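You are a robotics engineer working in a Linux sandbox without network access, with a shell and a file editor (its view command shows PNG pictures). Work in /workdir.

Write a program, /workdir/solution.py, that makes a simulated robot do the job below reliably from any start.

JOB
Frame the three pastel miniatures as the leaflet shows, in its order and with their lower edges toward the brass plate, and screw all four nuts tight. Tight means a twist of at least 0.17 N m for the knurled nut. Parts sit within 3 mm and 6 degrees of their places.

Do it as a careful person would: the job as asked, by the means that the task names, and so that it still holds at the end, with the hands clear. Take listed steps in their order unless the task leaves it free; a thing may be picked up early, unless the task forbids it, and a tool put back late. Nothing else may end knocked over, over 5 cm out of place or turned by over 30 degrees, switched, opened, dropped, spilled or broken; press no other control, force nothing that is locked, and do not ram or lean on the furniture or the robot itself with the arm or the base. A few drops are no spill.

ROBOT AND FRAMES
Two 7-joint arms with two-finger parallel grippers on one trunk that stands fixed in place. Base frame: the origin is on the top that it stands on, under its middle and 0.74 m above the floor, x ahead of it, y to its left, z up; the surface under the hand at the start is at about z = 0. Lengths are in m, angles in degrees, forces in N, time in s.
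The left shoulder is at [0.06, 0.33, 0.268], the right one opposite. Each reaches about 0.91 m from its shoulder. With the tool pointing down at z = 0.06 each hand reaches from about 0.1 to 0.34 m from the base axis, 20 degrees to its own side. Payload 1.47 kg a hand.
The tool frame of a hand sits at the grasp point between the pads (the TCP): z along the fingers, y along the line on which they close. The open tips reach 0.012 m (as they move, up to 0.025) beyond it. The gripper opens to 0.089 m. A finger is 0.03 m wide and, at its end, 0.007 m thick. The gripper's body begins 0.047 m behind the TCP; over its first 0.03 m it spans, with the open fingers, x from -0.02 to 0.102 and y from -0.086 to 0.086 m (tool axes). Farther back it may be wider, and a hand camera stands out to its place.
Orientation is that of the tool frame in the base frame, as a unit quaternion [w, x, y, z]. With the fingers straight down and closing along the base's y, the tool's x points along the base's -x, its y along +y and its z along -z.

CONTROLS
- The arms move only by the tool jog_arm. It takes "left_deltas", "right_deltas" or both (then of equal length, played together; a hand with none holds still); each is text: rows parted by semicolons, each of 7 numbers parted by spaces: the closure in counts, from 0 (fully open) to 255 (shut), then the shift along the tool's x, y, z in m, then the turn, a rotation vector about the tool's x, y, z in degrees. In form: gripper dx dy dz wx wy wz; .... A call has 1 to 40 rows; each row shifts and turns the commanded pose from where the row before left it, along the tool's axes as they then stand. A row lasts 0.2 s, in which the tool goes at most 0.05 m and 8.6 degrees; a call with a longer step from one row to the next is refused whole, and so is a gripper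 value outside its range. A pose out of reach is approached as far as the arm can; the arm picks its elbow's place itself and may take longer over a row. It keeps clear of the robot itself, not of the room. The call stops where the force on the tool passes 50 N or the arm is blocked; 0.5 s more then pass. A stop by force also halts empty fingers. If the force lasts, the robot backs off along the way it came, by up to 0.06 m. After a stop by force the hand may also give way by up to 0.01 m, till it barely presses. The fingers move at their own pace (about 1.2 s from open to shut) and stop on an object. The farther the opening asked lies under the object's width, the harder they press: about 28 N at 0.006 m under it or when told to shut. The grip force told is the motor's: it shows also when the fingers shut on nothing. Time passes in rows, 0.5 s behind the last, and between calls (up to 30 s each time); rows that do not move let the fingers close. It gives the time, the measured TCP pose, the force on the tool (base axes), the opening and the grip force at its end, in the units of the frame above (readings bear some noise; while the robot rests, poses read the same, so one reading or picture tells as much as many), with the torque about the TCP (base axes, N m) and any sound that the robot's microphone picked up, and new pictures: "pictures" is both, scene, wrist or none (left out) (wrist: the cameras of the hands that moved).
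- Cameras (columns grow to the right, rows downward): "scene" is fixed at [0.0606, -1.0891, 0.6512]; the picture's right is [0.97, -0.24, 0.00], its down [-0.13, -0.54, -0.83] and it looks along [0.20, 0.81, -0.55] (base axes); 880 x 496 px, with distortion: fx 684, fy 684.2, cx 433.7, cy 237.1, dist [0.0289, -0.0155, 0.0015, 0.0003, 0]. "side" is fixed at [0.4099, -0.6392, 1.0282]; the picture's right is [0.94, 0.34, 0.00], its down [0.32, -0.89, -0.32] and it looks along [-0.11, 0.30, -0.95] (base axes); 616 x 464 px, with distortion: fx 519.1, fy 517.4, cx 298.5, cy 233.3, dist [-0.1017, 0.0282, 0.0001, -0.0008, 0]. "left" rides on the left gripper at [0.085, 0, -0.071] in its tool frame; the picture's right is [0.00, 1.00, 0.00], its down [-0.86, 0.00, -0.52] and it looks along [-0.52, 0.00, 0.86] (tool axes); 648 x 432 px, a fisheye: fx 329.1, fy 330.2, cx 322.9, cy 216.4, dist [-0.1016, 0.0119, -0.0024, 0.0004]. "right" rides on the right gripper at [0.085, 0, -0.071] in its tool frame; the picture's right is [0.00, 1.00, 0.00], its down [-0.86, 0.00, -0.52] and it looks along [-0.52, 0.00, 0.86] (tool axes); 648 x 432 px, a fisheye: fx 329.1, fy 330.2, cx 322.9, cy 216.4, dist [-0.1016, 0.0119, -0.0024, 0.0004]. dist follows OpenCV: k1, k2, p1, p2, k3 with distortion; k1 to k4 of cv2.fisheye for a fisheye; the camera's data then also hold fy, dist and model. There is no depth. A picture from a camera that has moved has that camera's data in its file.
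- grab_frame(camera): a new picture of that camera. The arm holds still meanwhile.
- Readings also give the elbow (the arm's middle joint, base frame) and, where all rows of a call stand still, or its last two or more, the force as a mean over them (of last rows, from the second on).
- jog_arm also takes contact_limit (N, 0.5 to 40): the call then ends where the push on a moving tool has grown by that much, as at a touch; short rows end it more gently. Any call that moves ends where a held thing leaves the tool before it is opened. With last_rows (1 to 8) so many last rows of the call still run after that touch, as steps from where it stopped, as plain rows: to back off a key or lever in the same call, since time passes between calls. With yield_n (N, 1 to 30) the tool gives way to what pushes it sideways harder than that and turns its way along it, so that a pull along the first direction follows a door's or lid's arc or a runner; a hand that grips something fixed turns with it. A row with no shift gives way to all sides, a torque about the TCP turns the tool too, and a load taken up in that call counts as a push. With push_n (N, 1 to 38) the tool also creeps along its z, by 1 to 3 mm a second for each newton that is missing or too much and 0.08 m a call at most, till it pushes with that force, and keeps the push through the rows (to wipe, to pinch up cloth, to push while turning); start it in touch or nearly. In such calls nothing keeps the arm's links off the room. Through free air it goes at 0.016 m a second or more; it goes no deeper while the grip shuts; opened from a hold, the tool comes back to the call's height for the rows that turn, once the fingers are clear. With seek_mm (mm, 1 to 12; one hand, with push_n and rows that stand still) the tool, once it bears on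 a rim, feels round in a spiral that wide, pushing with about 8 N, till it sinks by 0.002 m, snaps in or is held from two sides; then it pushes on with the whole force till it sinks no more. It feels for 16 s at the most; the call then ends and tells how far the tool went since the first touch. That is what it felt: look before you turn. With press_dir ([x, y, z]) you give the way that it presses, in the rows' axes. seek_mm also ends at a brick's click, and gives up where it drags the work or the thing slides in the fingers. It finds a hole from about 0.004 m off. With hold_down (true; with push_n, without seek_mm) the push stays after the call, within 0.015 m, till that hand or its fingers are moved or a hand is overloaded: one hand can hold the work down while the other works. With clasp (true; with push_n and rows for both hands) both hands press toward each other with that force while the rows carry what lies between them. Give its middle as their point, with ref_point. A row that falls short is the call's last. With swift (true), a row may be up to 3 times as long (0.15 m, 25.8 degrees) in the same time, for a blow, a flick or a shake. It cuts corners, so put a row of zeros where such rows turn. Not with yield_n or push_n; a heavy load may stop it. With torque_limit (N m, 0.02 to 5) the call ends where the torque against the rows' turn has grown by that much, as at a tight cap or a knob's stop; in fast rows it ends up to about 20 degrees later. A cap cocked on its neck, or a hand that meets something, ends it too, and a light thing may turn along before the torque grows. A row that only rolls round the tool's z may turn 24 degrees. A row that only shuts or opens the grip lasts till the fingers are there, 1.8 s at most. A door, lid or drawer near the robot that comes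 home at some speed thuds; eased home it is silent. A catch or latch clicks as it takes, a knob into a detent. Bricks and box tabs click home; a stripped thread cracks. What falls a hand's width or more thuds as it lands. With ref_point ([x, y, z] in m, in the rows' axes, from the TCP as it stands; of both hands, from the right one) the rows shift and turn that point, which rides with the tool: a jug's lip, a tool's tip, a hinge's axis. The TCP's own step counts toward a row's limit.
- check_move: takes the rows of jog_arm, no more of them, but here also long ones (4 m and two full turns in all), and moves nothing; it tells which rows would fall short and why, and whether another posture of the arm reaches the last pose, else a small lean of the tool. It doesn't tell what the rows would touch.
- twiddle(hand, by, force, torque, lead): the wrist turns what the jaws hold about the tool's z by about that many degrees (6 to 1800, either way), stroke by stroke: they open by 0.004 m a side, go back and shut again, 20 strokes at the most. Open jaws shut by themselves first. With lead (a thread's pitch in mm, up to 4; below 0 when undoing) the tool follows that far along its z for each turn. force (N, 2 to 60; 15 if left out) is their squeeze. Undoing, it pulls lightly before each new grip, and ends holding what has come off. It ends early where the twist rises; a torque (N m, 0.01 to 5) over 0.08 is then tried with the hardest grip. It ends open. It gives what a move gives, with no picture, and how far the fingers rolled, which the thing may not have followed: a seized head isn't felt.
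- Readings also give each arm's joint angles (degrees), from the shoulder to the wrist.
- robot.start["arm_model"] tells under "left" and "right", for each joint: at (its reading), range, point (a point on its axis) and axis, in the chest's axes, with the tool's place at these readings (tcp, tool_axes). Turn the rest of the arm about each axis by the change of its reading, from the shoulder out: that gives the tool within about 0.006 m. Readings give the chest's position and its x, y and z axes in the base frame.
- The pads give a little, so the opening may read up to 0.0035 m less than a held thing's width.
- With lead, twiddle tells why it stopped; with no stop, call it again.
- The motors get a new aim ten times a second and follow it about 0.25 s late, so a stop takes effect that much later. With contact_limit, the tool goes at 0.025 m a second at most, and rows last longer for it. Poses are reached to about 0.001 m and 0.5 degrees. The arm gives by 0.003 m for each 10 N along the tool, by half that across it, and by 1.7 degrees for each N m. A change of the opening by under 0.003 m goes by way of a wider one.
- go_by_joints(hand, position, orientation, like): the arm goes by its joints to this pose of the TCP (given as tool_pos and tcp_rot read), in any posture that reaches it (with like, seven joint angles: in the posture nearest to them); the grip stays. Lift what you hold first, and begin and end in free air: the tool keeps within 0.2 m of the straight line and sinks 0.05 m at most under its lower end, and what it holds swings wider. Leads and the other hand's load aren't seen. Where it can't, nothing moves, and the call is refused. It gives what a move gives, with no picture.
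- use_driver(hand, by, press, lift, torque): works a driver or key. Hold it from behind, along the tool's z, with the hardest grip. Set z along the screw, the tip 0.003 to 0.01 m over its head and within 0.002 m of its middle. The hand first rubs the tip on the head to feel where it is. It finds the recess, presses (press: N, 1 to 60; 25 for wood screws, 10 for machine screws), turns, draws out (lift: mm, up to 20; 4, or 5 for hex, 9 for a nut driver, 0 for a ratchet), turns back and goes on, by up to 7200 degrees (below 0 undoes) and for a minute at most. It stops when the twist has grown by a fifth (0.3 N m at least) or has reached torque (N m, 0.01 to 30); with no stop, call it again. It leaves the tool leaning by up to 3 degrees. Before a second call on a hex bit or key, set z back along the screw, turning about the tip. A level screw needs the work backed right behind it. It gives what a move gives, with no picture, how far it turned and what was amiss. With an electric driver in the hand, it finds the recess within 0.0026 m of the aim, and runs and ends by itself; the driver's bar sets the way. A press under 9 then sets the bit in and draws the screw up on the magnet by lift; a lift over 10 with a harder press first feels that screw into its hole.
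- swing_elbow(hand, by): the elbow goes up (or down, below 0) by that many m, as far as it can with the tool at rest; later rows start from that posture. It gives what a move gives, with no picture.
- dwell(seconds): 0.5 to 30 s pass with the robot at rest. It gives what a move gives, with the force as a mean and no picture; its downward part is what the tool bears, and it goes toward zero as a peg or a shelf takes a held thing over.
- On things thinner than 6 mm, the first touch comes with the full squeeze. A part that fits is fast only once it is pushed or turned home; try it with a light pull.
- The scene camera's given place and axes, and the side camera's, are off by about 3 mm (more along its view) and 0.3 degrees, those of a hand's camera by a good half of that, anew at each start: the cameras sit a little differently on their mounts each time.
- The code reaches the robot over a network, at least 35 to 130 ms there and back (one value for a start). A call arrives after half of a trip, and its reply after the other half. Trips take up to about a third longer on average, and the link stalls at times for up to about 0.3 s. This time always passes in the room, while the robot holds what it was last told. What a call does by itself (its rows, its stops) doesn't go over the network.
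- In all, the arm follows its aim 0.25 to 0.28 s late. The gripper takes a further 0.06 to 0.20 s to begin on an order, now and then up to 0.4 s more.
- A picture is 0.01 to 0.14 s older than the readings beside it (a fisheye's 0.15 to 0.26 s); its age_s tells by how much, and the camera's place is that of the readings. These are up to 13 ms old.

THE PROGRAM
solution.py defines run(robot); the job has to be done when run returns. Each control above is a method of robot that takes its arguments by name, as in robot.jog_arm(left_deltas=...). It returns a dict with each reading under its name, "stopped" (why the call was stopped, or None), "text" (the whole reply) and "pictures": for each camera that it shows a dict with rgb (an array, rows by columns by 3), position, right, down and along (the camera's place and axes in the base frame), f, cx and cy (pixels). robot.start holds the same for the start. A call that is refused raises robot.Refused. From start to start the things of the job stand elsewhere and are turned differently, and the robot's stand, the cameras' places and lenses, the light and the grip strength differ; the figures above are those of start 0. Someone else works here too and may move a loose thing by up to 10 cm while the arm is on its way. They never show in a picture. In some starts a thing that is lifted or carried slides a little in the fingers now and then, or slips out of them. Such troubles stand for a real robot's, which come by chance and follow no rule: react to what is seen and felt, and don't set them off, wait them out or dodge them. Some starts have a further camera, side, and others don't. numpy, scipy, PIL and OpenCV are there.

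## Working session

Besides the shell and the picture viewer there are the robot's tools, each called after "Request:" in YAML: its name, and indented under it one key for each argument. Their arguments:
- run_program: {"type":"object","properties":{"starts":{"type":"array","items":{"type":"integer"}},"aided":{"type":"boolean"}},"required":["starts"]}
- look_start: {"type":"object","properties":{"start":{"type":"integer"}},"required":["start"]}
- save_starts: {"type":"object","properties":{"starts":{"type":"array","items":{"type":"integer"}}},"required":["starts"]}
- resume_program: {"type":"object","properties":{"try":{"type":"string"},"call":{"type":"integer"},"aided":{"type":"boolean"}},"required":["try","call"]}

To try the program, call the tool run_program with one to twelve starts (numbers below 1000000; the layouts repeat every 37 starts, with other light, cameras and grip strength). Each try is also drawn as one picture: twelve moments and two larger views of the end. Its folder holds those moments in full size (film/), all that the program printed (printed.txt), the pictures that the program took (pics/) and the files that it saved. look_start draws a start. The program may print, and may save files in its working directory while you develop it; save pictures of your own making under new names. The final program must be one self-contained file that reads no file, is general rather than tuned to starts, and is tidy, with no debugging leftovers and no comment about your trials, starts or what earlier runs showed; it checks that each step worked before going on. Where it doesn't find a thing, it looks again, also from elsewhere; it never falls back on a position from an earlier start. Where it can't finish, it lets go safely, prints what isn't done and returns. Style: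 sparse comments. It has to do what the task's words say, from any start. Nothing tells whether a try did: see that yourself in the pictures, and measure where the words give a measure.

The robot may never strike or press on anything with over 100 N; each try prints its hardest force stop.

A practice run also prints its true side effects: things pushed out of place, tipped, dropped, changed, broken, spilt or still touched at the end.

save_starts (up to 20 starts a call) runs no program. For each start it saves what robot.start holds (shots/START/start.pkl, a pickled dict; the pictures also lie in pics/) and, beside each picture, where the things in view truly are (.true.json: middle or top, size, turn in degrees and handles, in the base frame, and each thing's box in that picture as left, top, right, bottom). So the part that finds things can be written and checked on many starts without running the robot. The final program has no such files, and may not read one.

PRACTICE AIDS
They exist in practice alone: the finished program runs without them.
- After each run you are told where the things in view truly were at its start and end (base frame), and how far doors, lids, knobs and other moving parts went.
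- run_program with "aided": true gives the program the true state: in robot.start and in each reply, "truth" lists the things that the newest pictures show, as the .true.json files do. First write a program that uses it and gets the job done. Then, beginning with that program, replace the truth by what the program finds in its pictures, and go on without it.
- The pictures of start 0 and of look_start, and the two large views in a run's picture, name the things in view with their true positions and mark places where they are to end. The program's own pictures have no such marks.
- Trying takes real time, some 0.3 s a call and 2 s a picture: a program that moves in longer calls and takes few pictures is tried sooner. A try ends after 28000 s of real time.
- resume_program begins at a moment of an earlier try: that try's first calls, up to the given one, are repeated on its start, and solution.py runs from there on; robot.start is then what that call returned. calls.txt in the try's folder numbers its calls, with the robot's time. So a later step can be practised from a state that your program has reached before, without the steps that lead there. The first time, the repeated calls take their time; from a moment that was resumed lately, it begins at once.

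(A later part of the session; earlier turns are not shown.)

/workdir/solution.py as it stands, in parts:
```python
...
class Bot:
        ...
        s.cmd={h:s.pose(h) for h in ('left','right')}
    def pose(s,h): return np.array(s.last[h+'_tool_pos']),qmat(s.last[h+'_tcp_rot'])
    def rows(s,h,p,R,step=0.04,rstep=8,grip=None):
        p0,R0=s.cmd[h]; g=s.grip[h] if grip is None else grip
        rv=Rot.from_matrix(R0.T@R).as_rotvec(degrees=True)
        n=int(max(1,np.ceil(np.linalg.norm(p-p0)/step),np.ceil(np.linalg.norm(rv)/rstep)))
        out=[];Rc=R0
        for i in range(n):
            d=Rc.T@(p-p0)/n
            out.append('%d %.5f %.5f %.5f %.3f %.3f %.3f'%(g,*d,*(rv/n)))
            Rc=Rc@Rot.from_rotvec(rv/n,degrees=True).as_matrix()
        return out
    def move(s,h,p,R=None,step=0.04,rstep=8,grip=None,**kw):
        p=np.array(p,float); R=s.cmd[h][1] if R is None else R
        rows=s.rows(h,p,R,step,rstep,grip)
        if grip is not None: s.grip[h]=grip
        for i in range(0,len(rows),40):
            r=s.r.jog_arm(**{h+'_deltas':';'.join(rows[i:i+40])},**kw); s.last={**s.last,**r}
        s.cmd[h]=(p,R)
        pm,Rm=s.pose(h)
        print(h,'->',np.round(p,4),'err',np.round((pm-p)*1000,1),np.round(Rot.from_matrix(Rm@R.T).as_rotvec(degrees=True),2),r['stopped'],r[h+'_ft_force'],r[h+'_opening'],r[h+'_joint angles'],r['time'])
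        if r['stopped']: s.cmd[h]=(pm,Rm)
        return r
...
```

View /workdir/v/a.png

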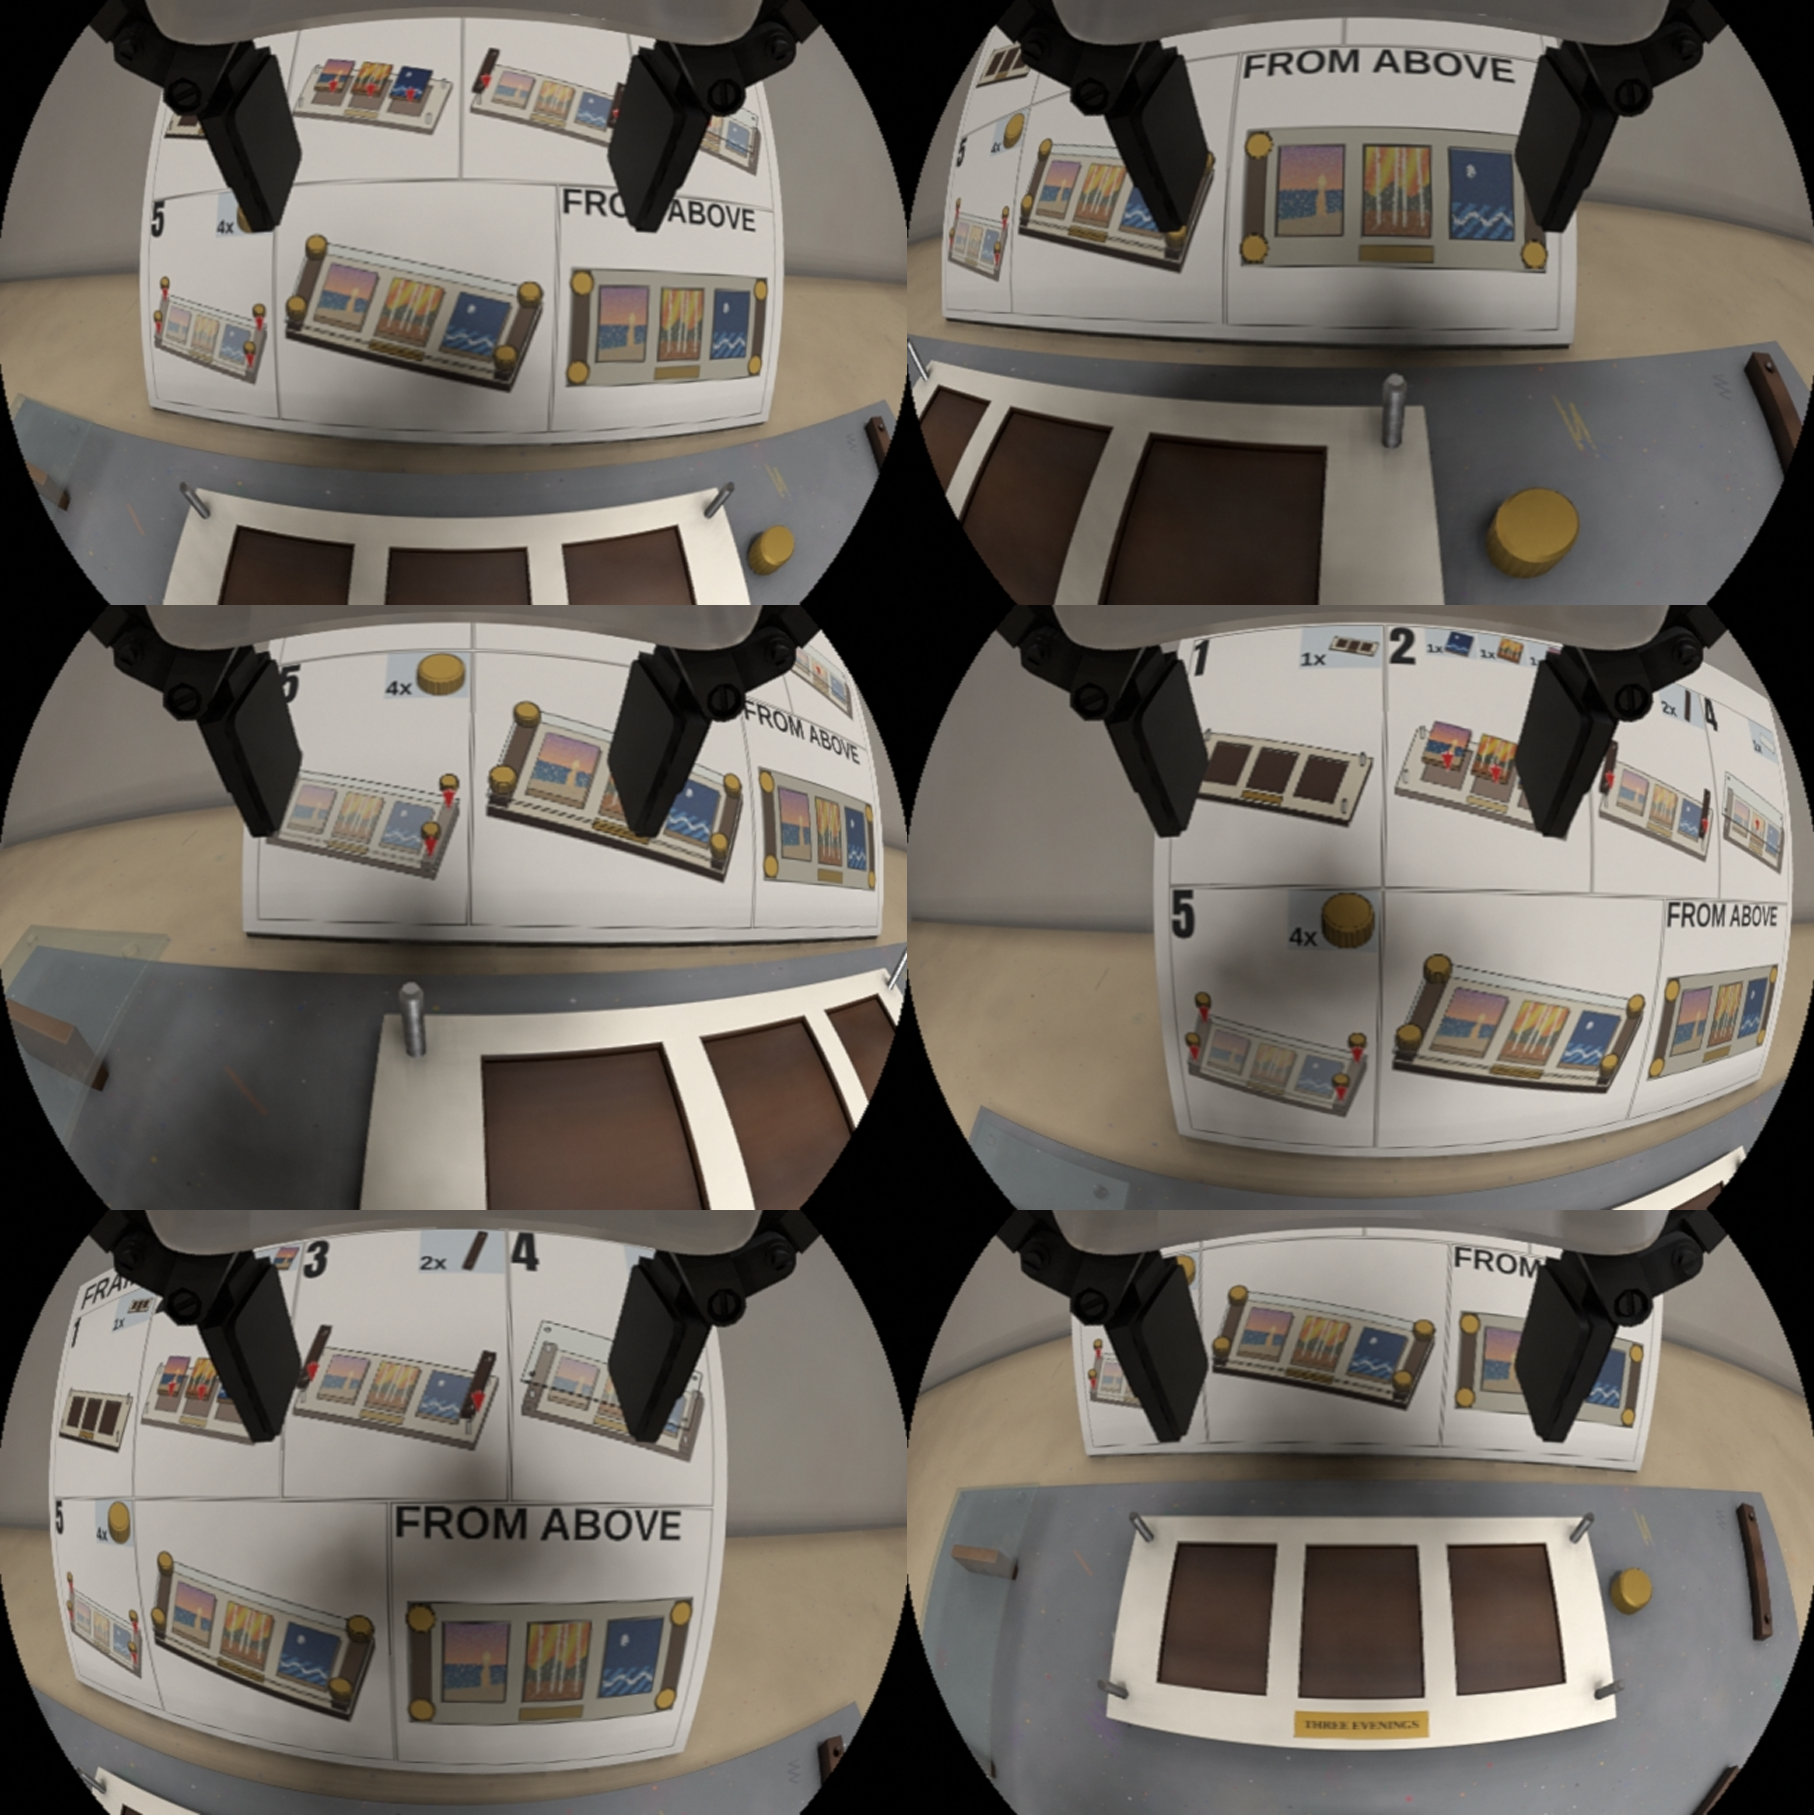

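View /workdir/v/b.png

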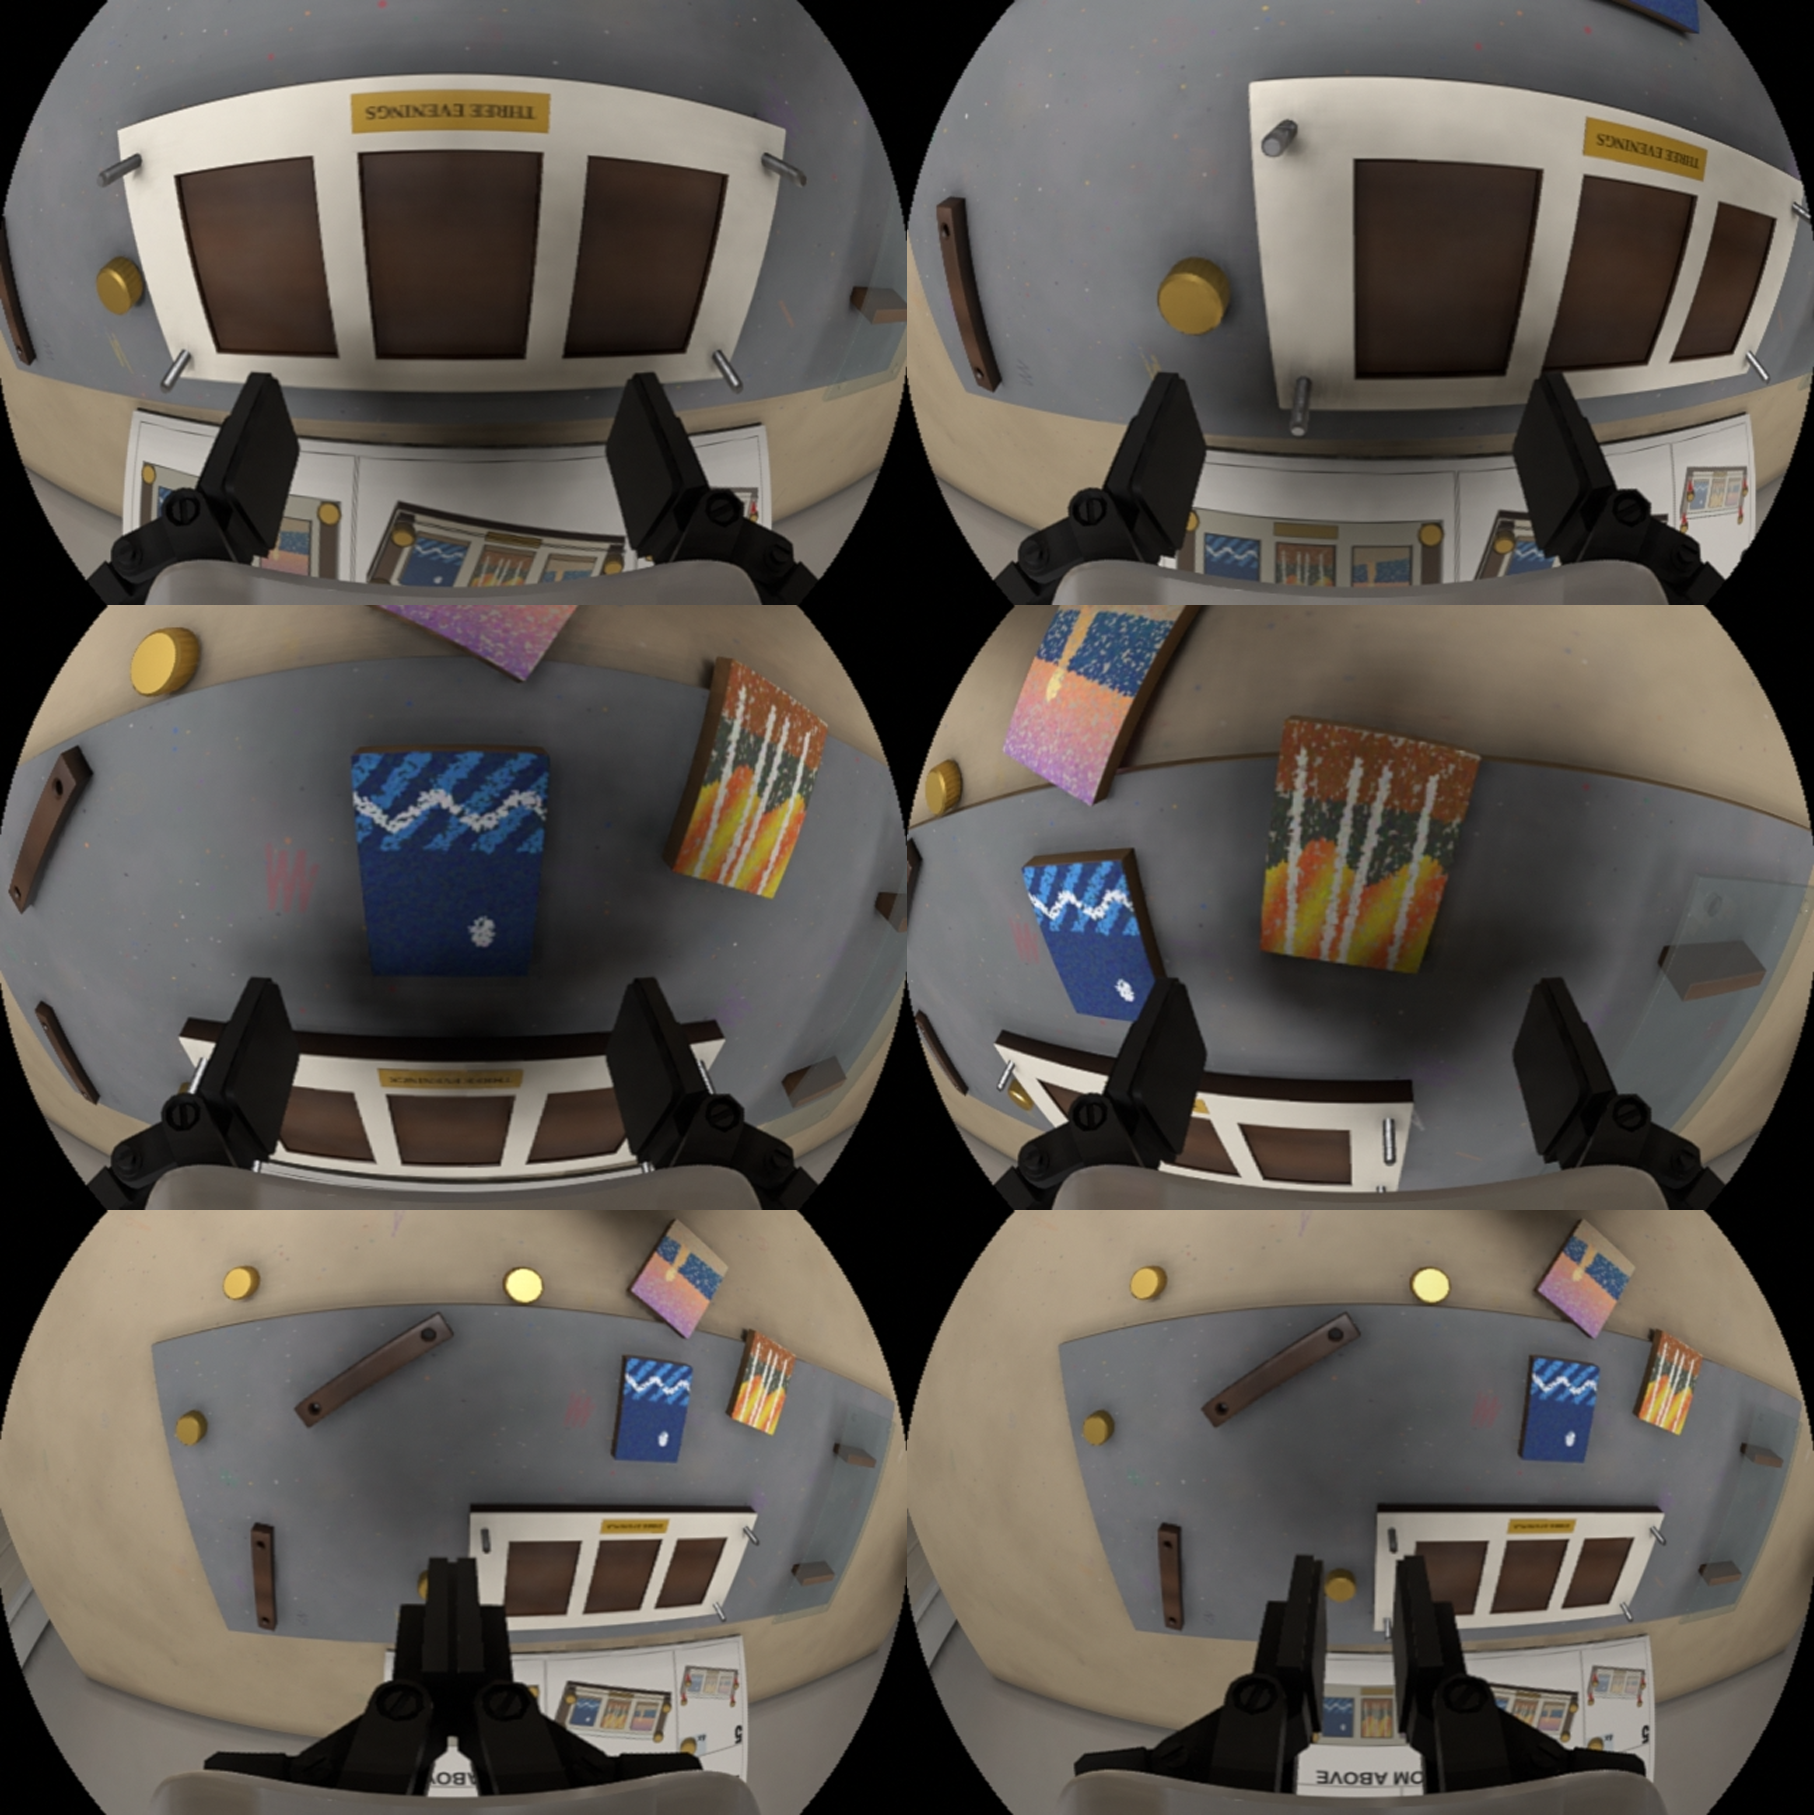

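```bash
cd /workdir
cat > dev/p1_geom.py <<'E'
import itertools
import re

import cv2
import numpy as np
from scipy.optimize import least_squares
from scipy.spatial.transform import Rotation

X, Y, Z = np.eye(3)


# ---------------------------------------------------------------- geometry

def unit(v):
    v = np.asarray(v, float)
    return v / np.maximum(np.linalg.norm(v, axis=-1, keepdims=True), 1e-12)


def rot(axis, degrees):
    return cv2.Rodrigues(unit(axis) * np.radians(degrees))[0]


def rotvec(R):
    return Rotation.from_matrix(R).as_rotvec()


def pose(p=(0, 0, 0), R=None):
    T = np.eye(4)
    T[:3, 3] = p
    if R is not None:
        T[:3, :3] = R
    return T


def inv(T):
    return pose(-T[:3, :3].T @ T[:3, 3], T[:3, :3].T)


def apply(T, points):
    return np.asarray(points, float) @ T[:3, :3].T + T[:3, 3]


def twist(x):
    return pose(x[:3], cv2.Rodrigues(np.asarray(x[3:6], float))[0])


def shifted(T, d):
    return pose(d) @ T


def turned_about(point, axis, degrees):
    return pose(point, rot(axis, degrees)) @ pose(-np.asarray(point, float))


def heading(v):
    return np.degrees(np.arctan2(v[1], v[0]))


def tilt_of(T):
    return np.degrees(np.arccos(np.clip(T[2, 2], -1, 1)))


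def gap(A, B):
    return np.linalg.norm(A[:3, 3] - B[:3, 3]), np.degrees(np.linalg.norm(rotvec(A[:3, :3].T @ B[:3, :3])))


def downward(yaw):
    """Tool pointing down with its camera toward the given heading."""
    return rot(Z, yaw) @ np.diag([1.0, -1.0, -1.0])

E
cat > dev/p2_kin.py <<'E'

# ---------------------------------------------------------------- arm model

class Chain:
    def __init__(self, model, chest):
        self.at = np.radians(model["at"])
        self.low, self.high = np.radians(model["range"]).T
        self.points = apply(chest, model["point"])
        self.axes = unit(np.array(model["axis"]) @ chest[:3, :3].T)
        self.tool = chest @ pose(model["tcp"], Rotation.from_matrix(np.array(model["tool_axes"]).T).as_matrix())
        self.cross = np.array([np.cross(np.eye(3), a) for a in self.axes])
        self.square = self.cross @ self.cross
        self.shoulder = self.points[0]

    def forward(self, q):
        d = (q - self.at)[:, None, None]
        steps = np.tile(np.eye(4), (7, 1, 1))
        steps[:, :3, :3] += np.sin(d) * self.cross + (1 - np.cos(d)) * self.square
        steps[:, :3, 3] = self.points - np.einsum("nij,nj->ni", steps[:, :3, :3], self.points)
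        for i in range(1, 7):
            steps[i] = steps[i - 1] @ steps[i]
        points = np.einsum("nij,nj->ni", steps[:, :3, :3], self.points) + steps[:, :3, 3]
        return steps[6] @ self.tool, points, np.einsum("nij,nj->ni", steps[:, :3, :3], self.axes)

    def solve(self, T, seed, rounds=40, margin=0.1, rest=None):
        q = np.clip(seed, self.low + margin, self.high - margin)
        for i in range(rounds):
            now, points, axes = self.forward(q)
            e = np.r_[T[:3, 3] - now[:3, 3], 0.3 * cv2.Rodrigues(T[:3, :3] @ now[:3, :3].T)[0].ravel()]
            size = np.linalg.norm(e)
            easing = rest is not None and i < rounds // 2
            if size < 3e-4 and not easing:
                return q
            J = np.vstack([np.cross(axes, now[:3, 3] - points).T, 0.3 * axes.T])
            free = np.ones(7)
            for _ in range(2):
                K = J * free
                back = K.T @ np.linalg.inv(K @ K.T + (1e-5 + 0.02 * size) * np.eye(6))
                step = back @ e
                if easing:
                    pull = 0.3 * free * (rest - q)
                    step += pull - back @ (K @ pull)
                stuck = (q + step < self.low + margin) | (q + step > self.high - margin)
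                if not stuck.any():
                    break
                free = np.where(stuck, 0.05, free)
            q = np.clip(q + step / max(1, np.abs(step).max() / 0.5), self.low + margin, self.high - margin)
        return None

E
cat > dev/t_kin.py <<'E'
exec(open('dev/p1_geom.py').read()); exec(open('dev/p2_kin.py').read())
import pickle,time
np.set_printoptions(precision=4,suppress=True,linewidth=160)
d=pickle.load(open('shots/0/start.pkl','rb'))
chest=pose(d['chest position'],np.array(d['chest axes']).T)
C={h:Chain(d['arm_model'][h],chest) for h in ('left','right')}
if __name__=='__main__':
  for h in C:
    T,p,a=C[h].forward(np.zeros(7)); print(h,T,p,a,sep='\n')
  T,p,a=C['right'].forward(np.radians([-93.4, -41.4, 89.8, 140.5, 54.2, 54.9, 137.6])); print(T)
  T,p,a=C['right'].forward(np.radians([-65.4, -50.9, 75.3, 143.8, 70.2, 45.6, 144.2])); print(T)
  for r in (0.1,0.15,0.18,0.2,0.22,0.3,0.5,0.7,0.74,0.76,0.78):
    t=time.time(); s=np.radians([0,0,0,100,0,80,0]); q=C['right'].solve(pose([0.06+r,-0.33,0.03],downward(0)),s)
    print(r,None if q is None else np.degrees(q).round(0),time.time()-t)
E
python3 dev/t_kin.py
```

```text
left
[[-1.     -0.0001 -0.0002 -0.0411]
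 [ 0.0001 -1.     -0.      0.3301]
 [-0.0002 -0.      1.      1.1504]
 [ 0.      0.      0.      1.    ]]
[[ 0.06    0.33    0.2681]
 [ 0.06    0.33    0.2681]
 [ 0.06    0.33    0.5611]
 [ 0.1125  0.33    0.5612]
 [ 0.035   0.33    0.9036]
 [ 0.035   0.33    0.9036]
 [-0.041   0.3301  1.0006]]
[[ 0.      0.     -1.    ]
 [-0.      1.      0.    ]
 [ 0.0001 -0.     -1.    ]
 [ 0.0001  1.      0.    ]
 [ 0.0002  0.0001 -1.    ]
 [ 0.0001  1.     -0.    ]
 [ 0.0002  0.     -1.    ]]
right
[[-1.      0.      0.0001 -0.0409]
 [-0.     -1.     -0.0001 -0.3301]
 [ 0.0001 -0.0001  1.      1.1503]
 [ 0.      0.      0.      1.    ]]
[[ 0.06   -0.33    0.2681]
 [ 0.06   -0.33    0.2681]
 [ 0.06   -0.33    0.5612]
 [ 0.1126 -0.33    0.5611]
 [ 0.0351 -0.33    0.9035]
 [ 0.0351 -0.33    0.9035]
 [-0.0409 -0.33    1.0005]]
[[ 0.      0.      1.    ]
 [ 0.      1.     -0.    ]
 [ 0.0001 -0.0001  1.    ]
 [-0.0001  1.      0.    ]
 [ 0.0001 -0.0001  1.    ]
 [-0.      1.      0.0001]
 [ 0.0001 -0.0001  1.    ]]
[[-1.     -0.0019 -0.0011  0.4485]
 [-0.0019  1.      0.0031 -0.3493]
 [ 0.0011  0.0031 -1.      0.0804]
 [ 0.      0.      0.      1.    ]]
[[-0.908  -0.0002  0.419   0.4994]
 [ 0.0001  1.      0.0006 -0.2486]
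 [-0.419   0.0006 -0.908   0.1716]
 [ 0.      0.      0.      1.    ]]
0.1 None 0.03131866455078125
0.15 None 0.02970290184020996
0.18 None 0.0214231014251709
0.2 None 0.02335643768310547
0.22 [-41. -33.  60. 175.  54.  36. -34.] 0.02032327651977539
0.3 [ -0.  -6.   0. 164.   0.  22.  -0.] 0.002850055694580078
0.5 [ -0.  24.  -0. 122.   0.  34.  -0.] 0.0022079944610595703
0.7 [ 0. 62. -0. 55.  0. 63. -0.] 0.003298521041870117
0.74 None 0.020432472229003906
0.76 None 0.018332242965698242
0.78 None 0.017620563507080078
```

```bash
cd /workdir; cat > dev/xlib.py <<'E'

import pickle, time
np.set_printoptions(precision=4,suppress=True,linewidth=200)
class H:
    def __init__(s,robot,side,state):
        s.r=robot; s.side=side; s.st=state; s.grip=0
        d=robot.start
        am=d.get('arm_model') or pickle.load(open('/workdir/shots/0/start.pkl','rb'))['arm_model']
        s.chain=Chain(am[side],pose(d['chest position'],np.array(d['chest axes']).T))
    def g(s,k): return s.st[s.side+'_'+k]
    @property
    def T(s):
        w,x,y,z=s.g('tcp_rot'); return pose(s.g('tool_pos'),Rotation.from_quat([x,y,z,w]).as_matrix())
    @property
    def q(s): return np.radians(s.g('joint angles'))
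    def rep(s,tag,r,T=None):
        s.st.update(r); e=''
        if T is not None: e='err %s %s'%(np.round((s.T[:3,3]-T[:3,3])*1000,1),np.round(np.degrees(rotvec(s.T[:3,:3]@T[:3,:3].T)),2))
        print(s.side[0],tag,s.T[:3,3],e,'STOP '+r['stopped'] if r['stopped'] else '','F',s.g('ft_force'),'M',s.g('wrist_torque'),'o',s.g('opening'),s.g('gripper_force'),np.round(np.degrees(s.q)).astype(int),'t',r['time'])
        extra={k:v for k,v in r.items() if not k.startswith(('left_','right_','chest','text','time','truth','pictures','stopped','left joints','right joints'))}
        if extra: print('    ',extra)
        return r
    def rows(s,T,step=0.04,rstep=8,T0=None):
        T0=s.T if T0 is None else T0
        rv=rotvec(T0[:3,:3].T@T[:3,:3]); d=T[:3,3]-T0[:3,3]
        n=int(max(1,np.ceil(np.linalg.norm(d)/step),np.ceil(np.degrees(np.linalg.norm(rv))/rstep)))
        out=[];R=T0[:3,:3]
        for i in range(n):
            out.append('%d %.5f %.5f %.5f %.3f %.3f %.3f'%(s.grip,*(R.T@d/n),*np.degrees(rv/n)))
            R=R@cv2.Rodrigues(rv/n)[0]
        return out
    def move(s,T,step=0.04,rstep=8,still=0,**kw):
        rows=s.rows(T,step,rstep)+['%d 0 0 0 0 0 0'%s.grip]*still
        return s.rep('jog',s.r.jog_arm(**{s.side+'_deltas':';'.join(rows[:40])},**kw),T)
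    def by(s,d,**kw): return s.move(shifted(s.T,d),**kw)
    def setgrip(s,g,n=1,**kw):
        s.grip=int(g); return s.rep('grip',s.r.jog_arm(**{s.side+'_deltas':';'.join(['%d 0 0 0 0 0 0'%s.grip]*n)},**kw))
    def open(s,w,n=1): return s.setgrip(np.clip(round((0.0889-w)/0.0889*254),0,255),n)
    def natural(s,T):
        d=T[:3,3]-s.chain.shoulder; sg=s.chain.axes[0][2]
        best=None
        for j7 in (-120,0,120):
            seed=np.radians([sg*heading(d),0,0,120,0,60,j7]); q=s.chain.solve(T,seed,rest=seed)
            if q is not None and (best is None or abs(q[2])+abs(q[4])<abs(best[2])+abs(best[4])): best=q
        return best
    def go(s,T,q=None):
        q=s.natural(T) if q is None else q
        x,y,z,w=Rotation.from_matrix(T[:3,:3]).as_quat()
        kw={} if q is None else dict(like=[float(v) for v in np.degrees(q).round(1)])
        print('   like',kw)
        try: return s.rep('go',s.r.go_by_joints(hand=s.side,position=[float(v) for v in T[:3,3]],orientation=[float(v) for v in (w,x,y,z)],**kw),T)
        except s.r.Refused as e: print('REFUSED',e)
    def shot(s,tag='',cam=None):
        r=s.r.grab_frame(camera=cam or s.side)
        s.st.setdefault('log',[]).append(dict(tag=tag,side=cam or s.side,T=s.T,q=s.q,opening=s.g('opening'),pic=r['pictures'][cam or s.side],truth=r.get('truth')))
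        return r
def setup(robot):
    st=dict(robot.start); return H(robot,'left',st),H(robot,'right',st),st
def savelog(st): pickle.dump(st.get('log',[]),open('log.pkl','wb'))
def tru(r,name):
    return [(t['centre'],t['yaw'],t['tilt']) for t in r.get('truth',{}).get('things',[]) if name in t['name']] if isinstance(r.get('truth'),dict) else [(t['centre'],t['yaw'],t['tilt']) for t in r.get('truth',[]) if name in t['name']]
E
cat > dev/e2.py <<'E'
def look(target,yaw,dist,lean=0):
    R=downward(yaw)@rot(Y,lean)
    cam=np.array([0.085,0,-0.071]); d=unit([-0.26,0,0.966])
    return pose(np.array(target)-R@(cam+d*dist),R)
def run(robot):
    L,R,st=setup(robot)
    L.go(pose([0.37,0.25,0.25],downward(-90)))
    R.go(pose([0.4,-0.4,0.25],downward(-90)))
    F=np.array([0.428,-0.25,0.022])
    for yaw,dist,off in [(-90,0.25,(0,0)),(-90,0.16,(0,-0.118)),(-90,0.16,(0,0.118)),(-150,0.2,(0,0)),(-30,0.22,(-0.02,0)),(30,0.22,(-0.02,0)),(90,0.25,(0,0)),(90,0.16,(0,0.118)),(90,0.16,(0,-0.118)),(150,0.2,(0,0))]:
        T=look(F+[*off,0],yaw,dist)
        if gap(T,R.T)[1]>50: R.go(T)
        else: R.move(T)
        R.move(T); R.shot('frame')
    R.go(look([0.265,-0.446,0.023],-59,0.2)); 
    R.move(look([0.29,-0.487,0.023],-59,0.125)); R.shot('bar')
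    R.move(look([0.296,-0.593,0.026],-59,0.12)); R.shot('nut')
    R.go(pose([0.2,-0.65,0.3],downward(-50)))
    P=np.array([0.373,0.025,0.042])
    for yaw,dist,off in [(-90,0.27,(0,0)),(-90,0.14,(0.1,0)),(-90,0.14,(-0.1,0)),(0,0.2,(0,0)),(0,0.13,(0.118,0)),(60,0.2,(0,0)),(-150,0.2,(0,0))]:
        T=look(P+[*off,0],yaw,dist)
        if gap(T,L.T)[1]>50: L.go(T)
        else: L.move(T)
        L.move(T); L.shot('pane')
    # fingertip reach: touch the table
    L.go(pose([0.42,0.3,0.1],downward(0)))
    for g in (0,100,183,255):
        L.move(pose([0.42,0.3,0.035],downward(0))); L.setgrip(g,3); L.shot('fing')
        L.by([0,0,-0.03],step=0.001,contact_limit=3)
        L.rep('dwell',robot.dwell(seconds=0.5))
    L.move(pose([0.42,0.3,0.2],downward(0)))
    L.setgrip(243,3)
    # horizontal tool pointing -y, closing axis vertical
    for pitch in (20,12,8,4,0):
        zt=np.array([0,-np.cos(np.radians(pitch)),-np.sin(np.radians(pitch))]); xt=np.array([1.,0,0])
        Rm=np.c_[xt,np.cross(zt,xt),zt]
        if pitch==20:
            T=pose([0.45,0.17,0.15],Rm); best=None
            rng=np.random.default_rng(0)
            for k in range(30):
                q=L.chain.solve(T,rng.uniform(L.chain.low,L.chain.high)*0.6)
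                if q is None: continue
                _,pts,_=L.chain.forward(q); sc=pts[4][2]+0.2*pts[3][2]-0.03*np.abs(q[[0,2,4]]).sum()
                if best is None or sc>best[0]: best=sc,q,pts
            print(best); L.go(T,best[1])
        L.move(pose([0.45,0.17,0.065],Rm)); L.move(pose([0.45,0.17,0.065],Rm))
        L.by([0,0,-0.06],step=0.0015,contact_limit=3)
        L.rep('dwell',robot.dwell(seconds=0.5)); L.shot('hor','scene')
        L.by([0,0,0.03])
    savelog(st)
E
cat dev/p1_geom.py dev/p2_kin.py dev/xlib.py dev/e2.py > solution.py
```

```text
(no output)
```

Request:
run_program:
  starts: [0]
  aided: true

```text
start 0: the program ran to its end; ended at 145 s after 113 calls; force stops 0; side effects: none; picture: runs/004_start0/film.png
truly, at the start (base frame, m): sunset miniature middle [0.184, -0.234, 0.011], turned -121.0 degrees; birch miniature middle [0.252, -0.145, 0.016], turned -100.0 degrees; moonlight miniature middle [0.288, -0.25, 0.016], turned -90.0 degrees; spacer bar middle [0.444, -0.559, 0.017], turned -103.0 degrees; spacer bar middle [0.265, -0.446, 0.017], turned 31.0 degrees; acrylic pane middle [0.373, 0.025, 0.04], turned 0.0 degrees; knurled nut middle [0.441, -0.408, 0.018], turned -7.0 degrees; knurled nut middle [0.208, -0.348, 0.008], turned 40.0 degrees; knurled nut middle [0.192, -0.539, 0.008], turned -121.0 degrees; knurled nut middle [0.296, -0.593, 0.018], turned -168.0 degrees; frame back middle [0.428, -0.25, 0.03], turned -90.0 degrees; leaflet middle [0.643, -0.252, 0.133], turned -92.0 degrees; framing work board middle [0.373, -0.25, 0.019], turned -90.0 degrees
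truly, at the end (base frame, m): sunset miniature middle [0.184, -0.234, 0.011], turned -121.0 degrees; birch miniature middle [0.252, -0.145, 0.016], turned -100.0 degrees; moonlight miniature middle [0.288, -0.25, 0.016], turned -90.0 degrees; spacer bar middle [0.444, -0.559, 0.017], turned -103.0 degrees; spacer bar middle [0.265, -0.446, 0.017], turned 31.0 degrees; acrylic pane middle [0.373, 0.025, 0.04], turned 0.0 degrees; knurled nut middle [0.441, -0.408, 0.018], turned -7.0 degrees; knurled nut middle [0.208, -0.348, 0.008], turned 40.0 degrees; knurled nut middle [0.192, -0.539, 0.008], turned -121.0 degrees; knurled nut middle [0.296, -0.593, 0.018], turned -168.0 degrees; frame back middle [0.428, -0.25, 0.03], turned -90.0 degrees; framing work board middle [0.373, -0.25, 0.019], turned -90.0 degrees
.0 [ -9  35  -2 129  77  87 -74] t 127.1
l jog [0.451  0.1702 0.0485] err [ 0.3 -0.1 43.6] [0.16 0.16 0.01] STOP stopped in row 14 (left hand): the force on the tool changed by as much as was asked; the commanded pose now lies on the row's line, as far along as the tool got F [-0.5, 0.6, 0.0] M [0.09, 0.05, 0.02] o 0.0036 0.1 [ -9  38  -2 128  78  86 -76] t 130.4
l dwell [0.451  0.1702 0.0485]   F [0.4, 0.6, 1.7] M [0.07, 0.01, 0.01] o 0.0036 0.1 [ -9  38  -2 128  78  86 -76] t 131.5
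l jog [0.4497 0.17   0.0791] err [-1.3 -0.2  0.6] [0. 0. 0.]  F [-0.4, 0.3, 0.1] M [-0.01, 0.02, 0.02] o 0.0041 0.2 [-10  32  -2 131  77  87 -73] t 132.4
l jog [0.4508 0.17   0.0654] err [0.8 0.  0.4] [-0.11 -0.07 -0.25]  F [-0.1, 0.4, 0.2] M [0.02, -0.01, -0.04] o 0.0041 0.1 [-11  38  -1 128  77  90 -76] t 133.2
l jog [0.4503 0.1701 0.0639] err [ 0.3  0.1 -1.1] [-0.11 -0.09  0.24]  F [0.4, 0.2, 0.4] M [-0.01, -0.02, 0.01] o 0.0041 0.0 [-11  38  -1 128  78  90 -76] t 134.0
l jog [0.4505 0.1704 0.0517] err [ 0.2  0.3 47.8] [0.08 0.   0.  ] STOP stopped in row 10 (left hand): the force on the tool changed by as much as was asked; the commanded pose now lies on the row's line, as far along as the tool got F [-0.3, -0.2, 1.0] M [0.03, 0.01, -0.02] o 0.0035 0.0 [-11  40  -1 127  78  89 -78] t 136.6
l dwell [0.4505 0.1704 0.0517]   F [-0.4, 0.3, 0.8] M [0.04, -0.02, 0.01] o 0.0035 0.1 [-11  40  -1 127  78  89 -78] t 137.6
l jog [0.4502 0.1711 0.0811] err [-0.3  0.7 -0.6] [0. 0. 0.]  F [-0.4, 0.6, 0.0] M [-0.02, -0.01, 0.03] o 0.0039 0.1 [-11  34  -1 130  78  90 -75] t 138.5
l jog [0.4505 0.1694 0.0656] err [ 0.5 -0.6  0.6] [ 0.16 -0.16  0.  ]  F [-0.5, 0.2, 0.0] M [-0.05, 0.03, 0.03] o 0.0039 0.1 [-13  41   0 126  77  93 -78] t 139.3
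l jog [0.4495 0.1707 0.0653] err [-0.5  0.7  0.3] [ 0.16 -0.16  0.  ]  F [0.0, -0.3, -0.1] M [-0.01, 0.05, 0.03] o 0.0039 0.0 [-13  41   0 126  77  93 -78] t 140.1
l jog [0.4498 0.1701 0.0542] err [ 0.3 -0.6 48.9] [0. 0. 0.] STOP stopped in row 10 (left hand): the force on the tool changed by as much as was asked; the commanded pose now lies on the row's line, as far along as the tool got F [-0.3, -0.3, 1.1] M [0.04, 0.05, 0.03] o 0.0036 0.0 [-13  43   0 125  77  93 -78] t 142.6
l dwell [0.4498 0.1701 0.0543]   F [0.4, 0.5, 0.6] M [0.05, -0.01, 0.0] o 0.0036 0.1 [-13  43   0 125  77  93 -78] t 143.6
l jog [0.4499 0.1701 0.0839] err [ 0.1  0.  -0.4] [0. 0. 0.]  F [0.1, -0.6, -0.2] M [-0.01, 0.03, -0.04] o 0.0039 0.1 [-13  37   0 128  77  93 -76] t 144.7
```

```bash
cd /workdir; sed 's/STOP stopped in row \([0-9]*\) ([a-z]* hand): the force on the tool changed by as much as was asked; the commanded pose now lies on the row.s line, as far along as the tool got/TOUCH\1/; s/ M \[[^]]*\]//' runs/004_start0/printed.txt | cut -c1-190 | grep -v like | awk 'NR<12 || (NR>40 && NR<76)'
```

```text
l go [0.3699 0.2498 0.2496] err [-0.1 -0.2 -0.4] [-0.    0.16 -0.  ]  F [0.5, -0.2, -0.4] o 0.0888 0.1 [  6 -31   7 141   4  69 -79] t 2.7
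r go [ 0.4002 -0.3997  0.25  ] err [0.2 0.3 0. ] [-0.24  0.08 -0.  ]  F [-0.3, 0.2, -0.4] o 0.0889 0.0 [ -6 -25  -5 137  -2  68  81] t 5.3
r jog [ 0.4275 -0.2307  0.1926] err [-0.5 -0.7  0.2] [ 0.16  0.   -0.  ]  F [-0.3, -0.4, -0.3] o 0.0889 0.1 [  3 -15  12 138   4  56 102] t 7.7
r jog [ 0.4286 -0.2296  0.1924] err [ 0.6  0.4 -0. ] [ 0.16  0.   -0.  ]  F [-0.3, 1.1, 0.9] o 0.0889 0.0 [  3 -15  12 138   4  56 102] t 9.2
r jog [ 0.4282 -0.3262  0.1059] err [ 0.2 -1.6  0.4] [ 0.24  0.08 -0.  ]  F [0.2, -0.8, -0.2] o 0.0889 0.1 [ -4  -8   4 148   1  40  90] t 10.7
r jog [ 0.4286 -0.3238  0.1047] err [ 0.6  0.8 -0.8] [-0.57 -0.41 -0.  ]  F [0.2, 0.5, 0.2] o 0.0889 0.0 [ -3  -8   5 148   0  39  91] t 11.5
r jog [ 0.4279 -0.0889  0.1065] err [-0.1 -0.3  1. ] [ 0.49  0.32 -0.16]  F [1.3, 0.3, 0.6] o 0.0889 0.0 [ 11   5  22 133  -2  42 125] t 14.2
r jog [ 0.4282 -0.088   0.1065] err [0.2 0.6 1. ] [-0.16 -0.    0.32]  F [0.3, -0.2, 0.5] o 0.0889 0.0 [ 12   5  22 133  -3  42 125] t 15.8
r go [ 0.4565 -0.2338  0.1441] err [-0.1 -0.3 -0. ] [ 0.08  0.14 -0.09]  F [0.2, 0.7, -0.3] o 0.0889 0.1 [  2  -5  11 137   2  48 163] t 17.4
r jog [ 0.4569 -0.2329  0.1439] err [ 0.3  0.6 -0.2] [-0.05 -0.25  0.13]  F [0.0, -0.4, -0.3] o 0.0889 0.1 [  2  -5  11 138   1  47 163] t 18.2
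r go [ 0.3835 -0.2362  0.1635] err [-0.4 -0.1  0.1] [-0.06 -0.22  0.09]  F [-0.8, -0.1, 0.6] o 0.0889 0.0 [  9 -21   7 149   3  52  44] t 21.4
l go [0.4195 0.2995 0.1005] err [-0.5 -0.5  0.5] [0. 0. 0.]  F [-1.2, 0.5, 0.2] o 0.0888 0.1 [  7  -8  -3 150  -1  39   5] t 73.6
l jog [0.4208 0.3007 0.0358] err [0.8 0.7 0.8] [ 0.11  0.   -0.11]  F [-0.9, -1.1, -0.1] o 0.0888 0.0 [  7   3  -3 151   0  26   4] t 74.6
l grip [0.4197 0.3012 0.0356]   F [0.9, 0.3, 0.2] o 0.0888 0.0 [  7   3  -3 152   0  26   4] t 75.8
l jog [0.42   0.2999 0.0122] err [ 0.3 -1.3  6.6] [-0.11  0.    0.11] TOUCH25 F [-0.6, -0.4, 0.8] o 0.0888 0.0 [  7   8  -2 152   1  21   4] t 81.4
l dwell [0.4199 0.2998 0.0122]   F [0.5, -0.5, 0.8] o 0.0888 0.0 [  7   8  -2 152   1  21   4] t 82.5
l jog [0.4207 0.3001 0.0344] err [ 0.7  0.1 -0.6] [ 0.11  0.   -0.23]  F [-0.8, -0.6, -0.4] o 0.0888 0.1 [  7   3  -3 151   0  25   4] t 84.0
l grip [0.4208 0.3001 0.0344]   F [-0.3, -0.6, 0.0] o 0.0539 0.0 [  7   3  -3 151   0  25   5] t 86.0
l jog [0.4209 0.3    0.0223] err [ 0.1 -0.1 17.9] [-0.11 -0.   -0.  ] TOUCH15 F [0.2, 0.2, 0.0] o 0.0539 0.2 [  7   6  -2 151   1  23   4] t 89.7
l dwell [0.421  0.3    0.0223]   F [0.3, 0.4, -0.3] o 0.0539 0.4 [  7   6  -2 151   0  23   4] t 90.7
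l jog [0.42   0.3005 0.035 ] err [0.  0.5 0. ] [ 0.11 -0.11  0.11]  F [0.7, 0.2, 0.3] o 0.0539 0.1 [  7   3  -3 152   0  25   5] t 91.5
l grip [0.42   0.3006 0.035 ]   F [-0.3, -0.3, 0.6] o 0.0249 0.1 [  7   3  -3 152   0  25   5] t 93.3
l jog [0.42   0.3006 0.0253] err [ 0.   0.  20.3] [0. 0. 0.] TOUCH11 F [-0.5, 0.8, 0.8] o 0.0249 0.2 [  7   5  -2 152   0  23   4] t 96.2
l dwell [0.4201 0.3006 0.0253]   F [-0.5, 0.3, 0.6] o 0.0249 0.0 [  7   5  -2 152   0  23   5] t 97.3
l jog [0.42   0.2991 0.0348] err [ 0.  -0.9 -0.2] [ 0.11 -0.11  0.11]  F [0.5, 0.0, -0.6] o 0.0249 0.1 [  7   3  -2 152   0  25   5] t 98.1
l grip [0.4206 0.3001 0.0351]   F [0.1, 0.7, 0.9] o 0.0002 22.5 [  7   3  -3 152   0  25   5] t 99.9
l jog [0.4203 0.3005 0.0244] err [-0.3  0.4 19.3] [0. 0. 0.] TOUCH12 F [-1.3, 0.6, 0.4] o 0.0002 22.7 [  7   5  -2 152   0  23   4] t 102.9
l dwell [0.4201 0.2991 0.0244]   F [-1.0, -0.6, 1.4] o 0.0002 22.1 [  7   5  -2 152   0  23   5] t 104.0
l jog [0.4218 0.3007 0.1979] err [ 1.8  0.7 -2.1] [-0.34  0.11  0.  ]  F [0.3, 0.6, -0.6] o 0.0002 22.6 [  7 -19  -2 141   0  58   5] t 105.6
l grip [0.422  0.3007 0.1979]   F [0.2, -1.0, -0.8] o 0.0039 0.1 [  7 -18  -2 141   0  58   5] t 106.9
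(np.float64(0.36148980535587016), array([-0.0565,  0.1926, -0.0876,  2.3972,  1.2754,  1.3616, -1.0133]), array([[0.06  , 0.33  , 0.2681],
       [0.06  , 0.33  , 0.2681],
       [0.116 , 0.3332, 0.5557],
       [0.167 , 0.3407, 0.5457],
       [0.4096, 0.3797, 0.2949],
       [0.4096, 0.3797, 0.2949],
       [0.4498, 0.3106, 0.2011]]))
l go [0.4506 0.1695 0.1497] err [ 0.6 -0.5 -0.3] [-0.05  0.28 -0.2 ]  F [0.1, 0.9, -0.6] o 0.0039 0.0 [ -1  11  -7 137  73  79 -58] t 109.5
l jog [0.4514 0.1692 0.0652] err [ 1.4 -0.8  0.2] [-0.21 -0.28  0.2 ]  F [0.0, -0.2, 0.8] o 0.0039 0.0 [ -2  26  -6 134  78  76 -70] t 110.6
l jog [0.4492 0.1693 0.0656] err [-0.8 -0.7  0.6] [ 0.36 -0.09  0.07]  F [0.1, 0.0, 1.1] o 0.0039 0.0 [ -2  25  -6 134  77  76 -69] t 111.4
l jog [0.4491 0.1715 0.0371] err [-0.1  2.2 31.5] [-0.09  0.16  0.03] TOUCH21 F [0.4, -0.1, 1.8] o 0.0039 0.0 [ -4  30  -4 132  78  74 -72] t 116.2
l dwell [0.4491 0.1715 0.0371]   F [-0.3, -0.4, 1.2] o 0.0039 0.0 [ -4  30  -4 132  78  74 -72] t 117.2
l jog [0.4495 0.1725 0.0685] err [0.4 1.  1.4] [ 0.07  0.   -0.  ]  F [0.3, 0.7, 0.0] o 0.0039 0.1 [ -4  25  -4 134  76  75 -69] t 118.1
l jog [0.4507 0.1693 0.0641] err [ 0.7 -0.7 -0.9] [ 0.09 -0.34  0.13]  F [-0.3, -0.1, -0.2] o 0.0039 0.2 [ -7  31  -3 131  78  83 -73] t 119.1
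l jog [0.4497 0.1696 0.0652] err [-0.3 -0.4  0.2] [-0.3   0.45 -0.36]  F [0.2, 0.1, -0.1] o 0.0039 0.0 [ -7  32  -3 131  77  83 -73] t 119.9
l jog [0.4478 0.1697 0.0452] err [-1.9  0.1 40. ] [ 0.07 -0.   -0.  ] TOUCH16 F [-0.1, -0.7, 0.1] o 0.0039 0.2 [ -8  35  -3 130  78  83 -75] t 123.6
```

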